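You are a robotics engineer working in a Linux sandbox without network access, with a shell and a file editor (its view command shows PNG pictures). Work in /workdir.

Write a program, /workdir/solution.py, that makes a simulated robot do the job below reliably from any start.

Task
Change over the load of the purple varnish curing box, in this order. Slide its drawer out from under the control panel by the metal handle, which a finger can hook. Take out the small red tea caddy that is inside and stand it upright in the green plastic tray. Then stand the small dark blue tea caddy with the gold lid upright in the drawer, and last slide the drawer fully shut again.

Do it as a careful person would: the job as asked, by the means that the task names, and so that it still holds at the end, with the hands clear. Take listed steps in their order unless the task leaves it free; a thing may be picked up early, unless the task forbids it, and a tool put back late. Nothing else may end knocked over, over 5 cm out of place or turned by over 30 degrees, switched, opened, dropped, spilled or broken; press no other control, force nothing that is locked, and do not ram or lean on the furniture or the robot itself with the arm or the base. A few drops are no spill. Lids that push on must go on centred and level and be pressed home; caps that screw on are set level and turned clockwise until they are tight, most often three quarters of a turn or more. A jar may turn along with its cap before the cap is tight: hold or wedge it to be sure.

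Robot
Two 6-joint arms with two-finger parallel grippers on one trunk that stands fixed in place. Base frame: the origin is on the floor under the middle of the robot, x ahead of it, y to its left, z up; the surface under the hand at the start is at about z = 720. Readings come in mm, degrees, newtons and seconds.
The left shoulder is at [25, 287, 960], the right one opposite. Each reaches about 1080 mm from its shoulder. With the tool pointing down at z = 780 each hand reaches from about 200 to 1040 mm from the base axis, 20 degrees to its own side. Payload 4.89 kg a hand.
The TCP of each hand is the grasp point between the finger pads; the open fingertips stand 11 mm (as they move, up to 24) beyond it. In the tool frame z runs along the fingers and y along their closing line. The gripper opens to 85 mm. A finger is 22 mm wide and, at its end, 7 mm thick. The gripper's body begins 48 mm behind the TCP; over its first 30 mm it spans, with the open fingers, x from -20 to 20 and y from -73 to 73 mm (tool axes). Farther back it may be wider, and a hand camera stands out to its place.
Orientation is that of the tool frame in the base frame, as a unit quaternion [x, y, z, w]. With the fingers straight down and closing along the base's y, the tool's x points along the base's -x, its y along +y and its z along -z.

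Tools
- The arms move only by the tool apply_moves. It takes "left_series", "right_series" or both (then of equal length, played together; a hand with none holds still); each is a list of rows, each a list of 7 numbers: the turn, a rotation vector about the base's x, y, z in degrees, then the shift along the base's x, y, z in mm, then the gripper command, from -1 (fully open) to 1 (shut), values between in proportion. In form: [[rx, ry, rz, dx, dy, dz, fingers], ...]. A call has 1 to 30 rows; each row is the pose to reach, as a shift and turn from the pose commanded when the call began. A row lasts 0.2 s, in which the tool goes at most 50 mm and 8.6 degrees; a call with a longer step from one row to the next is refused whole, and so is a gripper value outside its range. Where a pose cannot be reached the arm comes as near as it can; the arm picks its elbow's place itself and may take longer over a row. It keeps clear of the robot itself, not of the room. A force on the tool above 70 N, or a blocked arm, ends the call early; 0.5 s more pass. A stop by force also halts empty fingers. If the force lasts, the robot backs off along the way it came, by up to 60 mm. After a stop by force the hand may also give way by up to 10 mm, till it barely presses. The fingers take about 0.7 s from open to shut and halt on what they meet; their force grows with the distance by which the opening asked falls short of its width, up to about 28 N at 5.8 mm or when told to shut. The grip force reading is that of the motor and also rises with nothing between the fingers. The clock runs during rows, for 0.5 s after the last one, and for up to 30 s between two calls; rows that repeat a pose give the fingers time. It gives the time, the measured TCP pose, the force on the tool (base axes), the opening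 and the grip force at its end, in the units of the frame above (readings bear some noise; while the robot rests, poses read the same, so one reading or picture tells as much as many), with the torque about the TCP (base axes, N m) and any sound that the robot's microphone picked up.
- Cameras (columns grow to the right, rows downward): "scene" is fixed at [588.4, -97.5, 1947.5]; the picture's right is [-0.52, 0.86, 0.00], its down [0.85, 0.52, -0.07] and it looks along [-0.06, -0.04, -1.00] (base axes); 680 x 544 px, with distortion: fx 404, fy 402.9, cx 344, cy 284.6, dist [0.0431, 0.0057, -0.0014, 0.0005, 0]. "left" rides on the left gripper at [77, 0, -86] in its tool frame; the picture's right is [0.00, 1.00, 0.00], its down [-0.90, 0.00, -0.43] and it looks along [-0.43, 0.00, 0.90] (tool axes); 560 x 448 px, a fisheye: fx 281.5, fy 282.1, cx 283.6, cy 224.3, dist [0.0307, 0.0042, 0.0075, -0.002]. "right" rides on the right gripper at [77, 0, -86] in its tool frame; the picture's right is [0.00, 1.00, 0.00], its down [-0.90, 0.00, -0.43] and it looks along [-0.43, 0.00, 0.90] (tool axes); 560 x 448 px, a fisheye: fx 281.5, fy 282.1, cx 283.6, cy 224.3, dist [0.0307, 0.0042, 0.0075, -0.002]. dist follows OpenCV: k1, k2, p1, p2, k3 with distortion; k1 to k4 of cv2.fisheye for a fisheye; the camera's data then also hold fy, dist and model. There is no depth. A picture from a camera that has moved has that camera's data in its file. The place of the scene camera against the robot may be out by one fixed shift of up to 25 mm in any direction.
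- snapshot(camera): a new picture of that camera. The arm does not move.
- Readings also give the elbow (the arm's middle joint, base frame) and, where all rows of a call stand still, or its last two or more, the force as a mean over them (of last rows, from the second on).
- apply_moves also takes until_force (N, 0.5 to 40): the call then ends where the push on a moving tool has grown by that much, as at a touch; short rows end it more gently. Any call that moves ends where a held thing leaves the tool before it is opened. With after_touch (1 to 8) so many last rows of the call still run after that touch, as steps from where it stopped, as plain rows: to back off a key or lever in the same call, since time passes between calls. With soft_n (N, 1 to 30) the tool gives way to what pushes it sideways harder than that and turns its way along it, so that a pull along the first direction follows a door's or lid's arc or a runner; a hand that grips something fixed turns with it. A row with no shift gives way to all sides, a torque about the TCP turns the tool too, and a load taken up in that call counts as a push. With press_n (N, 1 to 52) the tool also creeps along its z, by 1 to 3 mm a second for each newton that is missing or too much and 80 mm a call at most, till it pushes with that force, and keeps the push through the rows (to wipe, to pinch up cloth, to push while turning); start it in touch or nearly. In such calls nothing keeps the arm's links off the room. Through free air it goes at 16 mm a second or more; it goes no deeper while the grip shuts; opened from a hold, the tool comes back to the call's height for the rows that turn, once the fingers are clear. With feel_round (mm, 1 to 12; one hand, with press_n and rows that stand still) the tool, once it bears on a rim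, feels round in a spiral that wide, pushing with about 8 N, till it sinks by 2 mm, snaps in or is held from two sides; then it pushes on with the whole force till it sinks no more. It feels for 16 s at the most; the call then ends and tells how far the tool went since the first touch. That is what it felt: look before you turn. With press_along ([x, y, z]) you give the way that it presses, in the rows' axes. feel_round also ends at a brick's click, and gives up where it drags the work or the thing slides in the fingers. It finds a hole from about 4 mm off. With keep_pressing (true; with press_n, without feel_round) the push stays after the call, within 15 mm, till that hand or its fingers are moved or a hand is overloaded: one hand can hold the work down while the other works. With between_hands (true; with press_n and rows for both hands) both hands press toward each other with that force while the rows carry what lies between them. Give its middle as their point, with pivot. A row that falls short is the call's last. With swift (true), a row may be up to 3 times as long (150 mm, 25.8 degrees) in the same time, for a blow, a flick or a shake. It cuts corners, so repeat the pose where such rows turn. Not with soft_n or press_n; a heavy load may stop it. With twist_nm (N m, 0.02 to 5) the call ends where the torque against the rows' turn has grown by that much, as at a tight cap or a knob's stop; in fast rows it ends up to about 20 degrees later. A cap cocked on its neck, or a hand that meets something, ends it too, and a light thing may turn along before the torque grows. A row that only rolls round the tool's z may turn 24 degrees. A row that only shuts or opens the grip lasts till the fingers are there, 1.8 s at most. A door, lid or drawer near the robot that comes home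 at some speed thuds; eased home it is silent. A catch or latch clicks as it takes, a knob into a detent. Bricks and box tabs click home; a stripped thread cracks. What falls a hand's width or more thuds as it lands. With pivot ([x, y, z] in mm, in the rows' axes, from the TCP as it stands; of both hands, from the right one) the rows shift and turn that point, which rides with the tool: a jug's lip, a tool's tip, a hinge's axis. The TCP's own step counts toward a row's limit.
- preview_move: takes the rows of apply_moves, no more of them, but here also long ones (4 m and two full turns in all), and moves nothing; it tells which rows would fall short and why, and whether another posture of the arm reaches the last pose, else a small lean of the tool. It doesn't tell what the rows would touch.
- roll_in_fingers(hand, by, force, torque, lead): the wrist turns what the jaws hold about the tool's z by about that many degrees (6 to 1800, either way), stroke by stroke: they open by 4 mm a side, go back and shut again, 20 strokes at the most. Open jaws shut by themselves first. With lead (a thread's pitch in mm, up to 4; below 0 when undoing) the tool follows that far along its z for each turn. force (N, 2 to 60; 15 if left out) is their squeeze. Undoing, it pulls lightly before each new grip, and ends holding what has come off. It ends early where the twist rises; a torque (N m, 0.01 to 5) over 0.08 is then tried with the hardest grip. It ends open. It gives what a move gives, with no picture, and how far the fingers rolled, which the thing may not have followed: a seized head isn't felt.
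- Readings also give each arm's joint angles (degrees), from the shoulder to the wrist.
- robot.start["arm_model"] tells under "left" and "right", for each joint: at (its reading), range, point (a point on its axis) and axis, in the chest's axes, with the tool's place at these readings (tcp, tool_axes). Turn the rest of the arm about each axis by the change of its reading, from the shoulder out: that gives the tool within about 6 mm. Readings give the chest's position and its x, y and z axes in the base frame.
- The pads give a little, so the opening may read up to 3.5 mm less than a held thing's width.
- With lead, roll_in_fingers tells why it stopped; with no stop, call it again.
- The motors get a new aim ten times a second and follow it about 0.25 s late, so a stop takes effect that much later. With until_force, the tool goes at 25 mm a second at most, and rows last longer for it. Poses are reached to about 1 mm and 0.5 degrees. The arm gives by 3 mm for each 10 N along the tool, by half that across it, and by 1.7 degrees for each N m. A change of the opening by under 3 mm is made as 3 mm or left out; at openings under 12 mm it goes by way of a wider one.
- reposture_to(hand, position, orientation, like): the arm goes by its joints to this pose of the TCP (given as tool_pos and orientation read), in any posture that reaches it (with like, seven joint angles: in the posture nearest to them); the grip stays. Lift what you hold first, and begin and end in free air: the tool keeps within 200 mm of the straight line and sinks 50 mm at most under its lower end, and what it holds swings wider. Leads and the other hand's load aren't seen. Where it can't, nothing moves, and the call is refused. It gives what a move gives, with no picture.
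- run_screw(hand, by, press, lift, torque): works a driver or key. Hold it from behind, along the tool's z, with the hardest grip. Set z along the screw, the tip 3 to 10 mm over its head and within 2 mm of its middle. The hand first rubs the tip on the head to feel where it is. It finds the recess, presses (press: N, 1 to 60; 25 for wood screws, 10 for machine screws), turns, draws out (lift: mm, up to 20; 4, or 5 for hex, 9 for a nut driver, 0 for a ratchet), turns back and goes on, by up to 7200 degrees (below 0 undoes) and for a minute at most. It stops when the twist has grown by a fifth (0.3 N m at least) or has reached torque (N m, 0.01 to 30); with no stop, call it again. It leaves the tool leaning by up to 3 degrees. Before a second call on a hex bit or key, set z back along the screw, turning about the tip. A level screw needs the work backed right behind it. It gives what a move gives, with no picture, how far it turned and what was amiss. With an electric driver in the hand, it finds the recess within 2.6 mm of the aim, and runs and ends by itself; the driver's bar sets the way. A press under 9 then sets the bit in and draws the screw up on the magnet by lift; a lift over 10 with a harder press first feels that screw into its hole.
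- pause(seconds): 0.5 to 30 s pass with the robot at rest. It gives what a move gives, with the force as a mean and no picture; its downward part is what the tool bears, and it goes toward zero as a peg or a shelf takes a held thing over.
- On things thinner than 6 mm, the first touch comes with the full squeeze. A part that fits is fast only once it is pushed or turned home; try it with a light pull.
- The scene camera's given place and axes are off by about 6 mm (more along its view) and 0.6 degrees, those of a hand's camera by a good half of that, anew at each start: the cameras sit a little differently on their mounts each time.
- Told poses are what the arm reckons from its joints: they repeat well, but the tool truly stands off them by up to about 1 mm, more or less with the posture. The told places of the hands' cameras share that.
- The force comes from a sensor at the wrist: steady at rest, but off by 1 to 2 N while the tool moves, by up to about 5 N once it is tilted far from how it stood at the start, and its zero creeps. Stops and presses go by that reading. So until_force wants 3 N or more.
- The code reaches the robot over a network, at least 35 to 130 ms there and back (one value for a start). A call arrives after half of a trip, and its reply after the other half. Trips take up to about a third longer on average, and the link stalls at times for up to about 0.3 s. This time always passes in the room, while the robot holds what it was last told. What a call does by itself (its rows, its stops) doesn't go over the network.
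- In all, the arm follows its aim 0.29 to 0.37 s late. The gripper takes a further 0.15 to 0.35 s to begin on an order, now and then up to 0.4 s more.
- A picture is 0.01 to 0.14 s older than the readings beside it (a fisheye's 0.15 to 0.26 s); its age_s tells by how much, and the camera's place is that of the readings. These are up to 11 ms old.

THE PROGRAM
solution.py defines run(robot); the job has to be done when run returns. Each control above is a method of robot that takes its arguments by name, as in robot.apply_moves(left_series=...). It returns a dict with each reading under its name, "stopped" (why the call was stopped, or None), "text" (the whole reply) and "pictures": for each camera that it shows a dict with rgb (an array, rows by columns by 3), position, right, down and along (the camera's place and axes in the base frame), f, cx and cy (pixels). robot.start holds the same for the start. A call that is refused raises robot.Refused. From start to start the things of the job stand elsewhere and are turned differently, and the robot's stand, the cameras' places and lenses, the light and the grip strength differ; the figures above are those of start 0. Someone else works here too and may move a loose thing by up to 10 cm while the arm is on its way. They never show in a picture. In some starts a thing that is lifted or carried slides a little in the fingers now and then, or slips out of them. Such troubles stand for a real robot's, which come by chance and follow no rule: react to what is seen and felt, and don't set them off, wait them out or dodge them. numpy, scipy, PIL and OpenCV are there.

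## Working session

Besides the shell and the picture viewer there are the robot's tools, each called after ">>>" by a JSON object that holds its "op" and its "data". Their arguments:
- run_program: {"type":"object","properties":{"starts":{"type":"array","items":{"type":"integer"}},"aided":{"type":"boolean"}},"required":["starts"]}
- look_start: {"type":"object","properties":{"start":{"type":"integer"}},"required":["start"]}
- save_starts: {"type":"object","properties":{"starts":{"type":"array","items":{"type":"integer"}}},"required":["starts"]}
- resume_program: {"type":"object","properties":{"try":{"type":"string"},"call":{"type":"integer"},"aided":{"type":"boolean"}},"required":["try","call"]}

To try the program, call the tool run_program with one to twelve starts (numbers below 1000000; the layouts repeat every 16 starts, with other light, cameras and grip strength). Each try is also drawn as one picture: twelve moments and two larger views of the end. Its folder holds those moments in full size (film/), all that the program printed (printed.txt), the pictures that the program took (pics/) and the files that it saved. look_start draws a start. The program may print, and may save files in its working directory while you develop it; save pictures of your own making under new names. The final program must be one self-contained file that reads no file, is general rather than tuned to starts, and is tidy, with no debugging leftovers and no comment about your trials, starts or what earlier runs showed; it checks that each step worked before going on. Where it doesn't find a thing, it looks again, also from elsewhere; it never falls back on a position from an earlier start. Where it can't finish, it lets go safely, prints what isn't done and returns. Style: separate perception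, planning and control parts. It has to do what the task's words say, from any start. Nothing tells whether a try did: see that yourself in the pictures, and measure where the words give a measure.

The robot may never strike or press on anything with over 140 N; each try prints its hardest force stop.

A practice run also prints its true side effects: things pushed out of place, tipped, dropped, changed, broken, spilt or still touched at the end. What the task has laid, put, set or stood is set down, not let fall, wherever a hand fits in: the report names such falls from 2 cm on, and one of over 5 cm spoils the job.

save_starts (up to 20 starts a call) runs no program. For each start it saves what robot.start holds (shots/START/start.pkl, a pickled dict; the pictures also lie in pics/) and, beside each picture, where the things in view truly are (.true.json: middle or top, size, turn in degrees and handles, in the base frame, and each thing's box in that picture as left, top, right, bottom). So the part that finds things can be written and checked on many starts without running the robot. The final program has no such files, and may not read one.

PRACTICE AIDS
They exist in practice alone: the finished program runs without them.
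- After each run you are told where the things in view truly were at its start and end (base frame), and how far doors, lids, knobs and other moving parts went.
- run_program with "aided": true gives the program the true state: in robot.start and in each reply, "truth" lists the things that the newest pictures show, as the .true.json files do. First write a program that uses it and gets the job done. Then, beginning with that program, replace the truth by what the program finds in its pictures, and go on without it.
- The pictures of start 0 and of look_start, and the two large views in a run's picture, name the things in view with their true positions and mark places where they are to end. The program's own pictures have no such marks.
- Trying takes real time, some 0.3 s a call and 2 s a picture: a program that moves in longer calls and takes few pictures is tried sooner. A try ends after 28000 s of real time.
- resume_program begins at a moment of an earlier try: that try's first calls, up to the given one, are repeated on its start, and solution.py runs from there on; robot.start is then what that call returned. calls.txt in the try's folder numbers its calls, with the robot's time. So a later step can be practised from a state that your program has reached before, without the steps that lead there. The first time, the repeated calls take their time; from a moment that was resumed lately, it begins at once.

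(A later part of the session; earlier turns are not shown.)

View /workdir/dev/v.png

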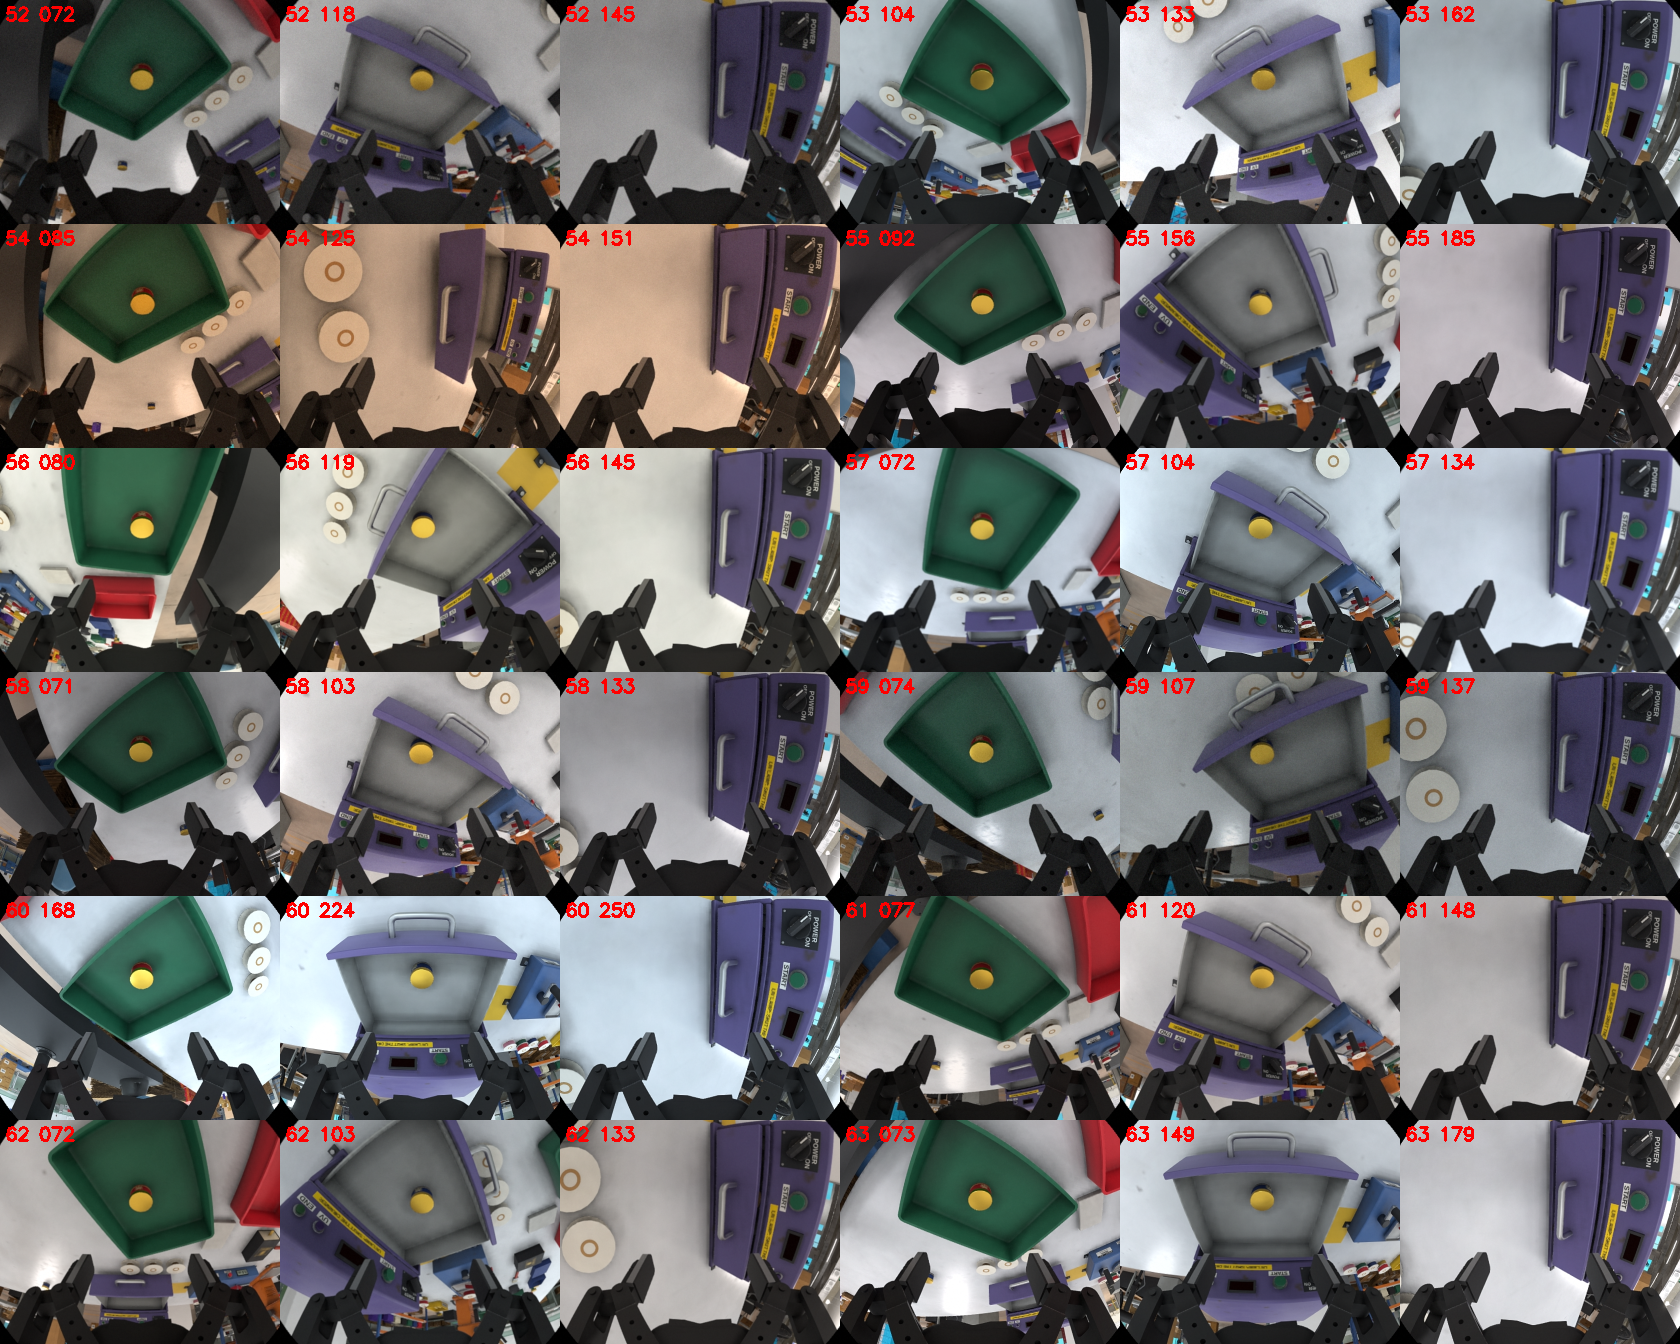

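View /workdir/runs/017_start60/film.png

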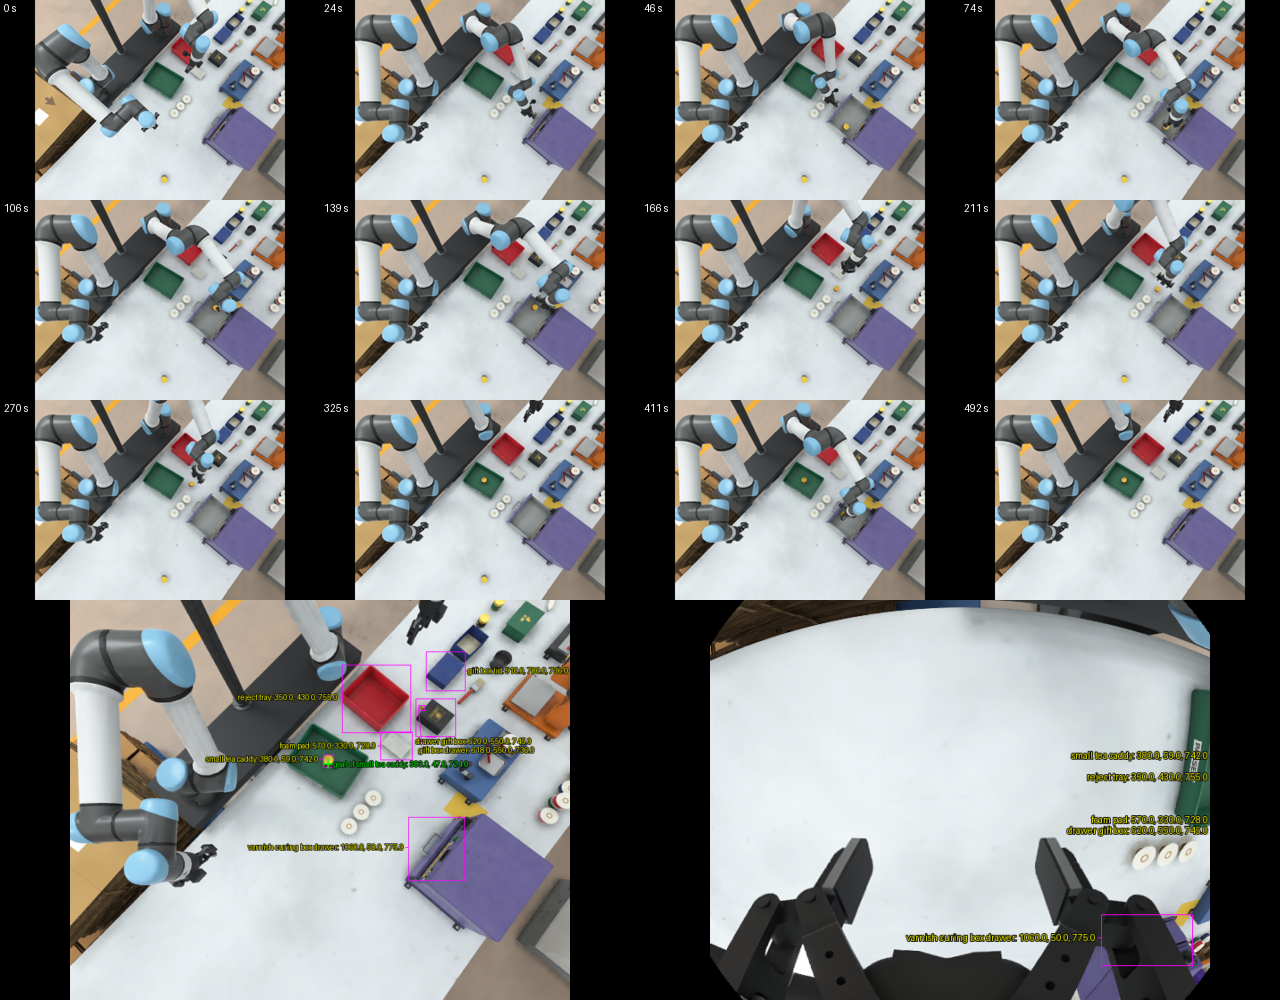

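```bash
cd /workdir && cmp solution.py runs/017_start63/solution.py && echo "same file as tested" && cp solution.py dev/final_v5.py; cp $(ls runs/017_start54/pics/*_right.png | tail -1) dev/v2.png; grep -c "slipped" runs/017_start*/printed.txt | grep -v ":0"; grep -c "moved\|no longer" runs/017_start*/printed.txt | grep -v ":0"
```

```text
same file as tested
runs/017_start53/printed.txt:1
runs/017_start55/printed.txt:3
runs/017_start60/printed.txt:6
runs/017_start63/printed.txt:2
runs/017_start52/printed.txt:1
runs/017_start53/printed.txt:1
runs/017_start60/printed.txt:1
runs/017_start61/printed.txt:1
runs/017_start63/printed.txt:1
```

View /workdir/dev/v2.png

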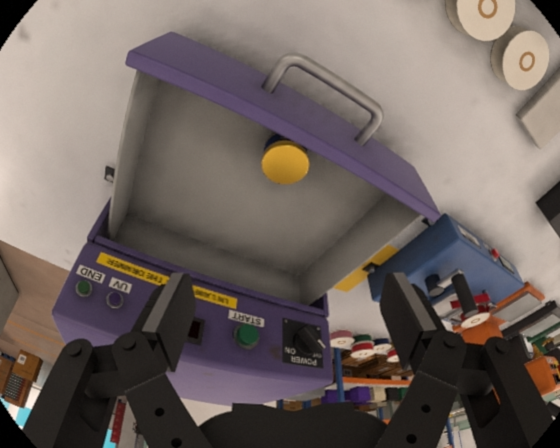

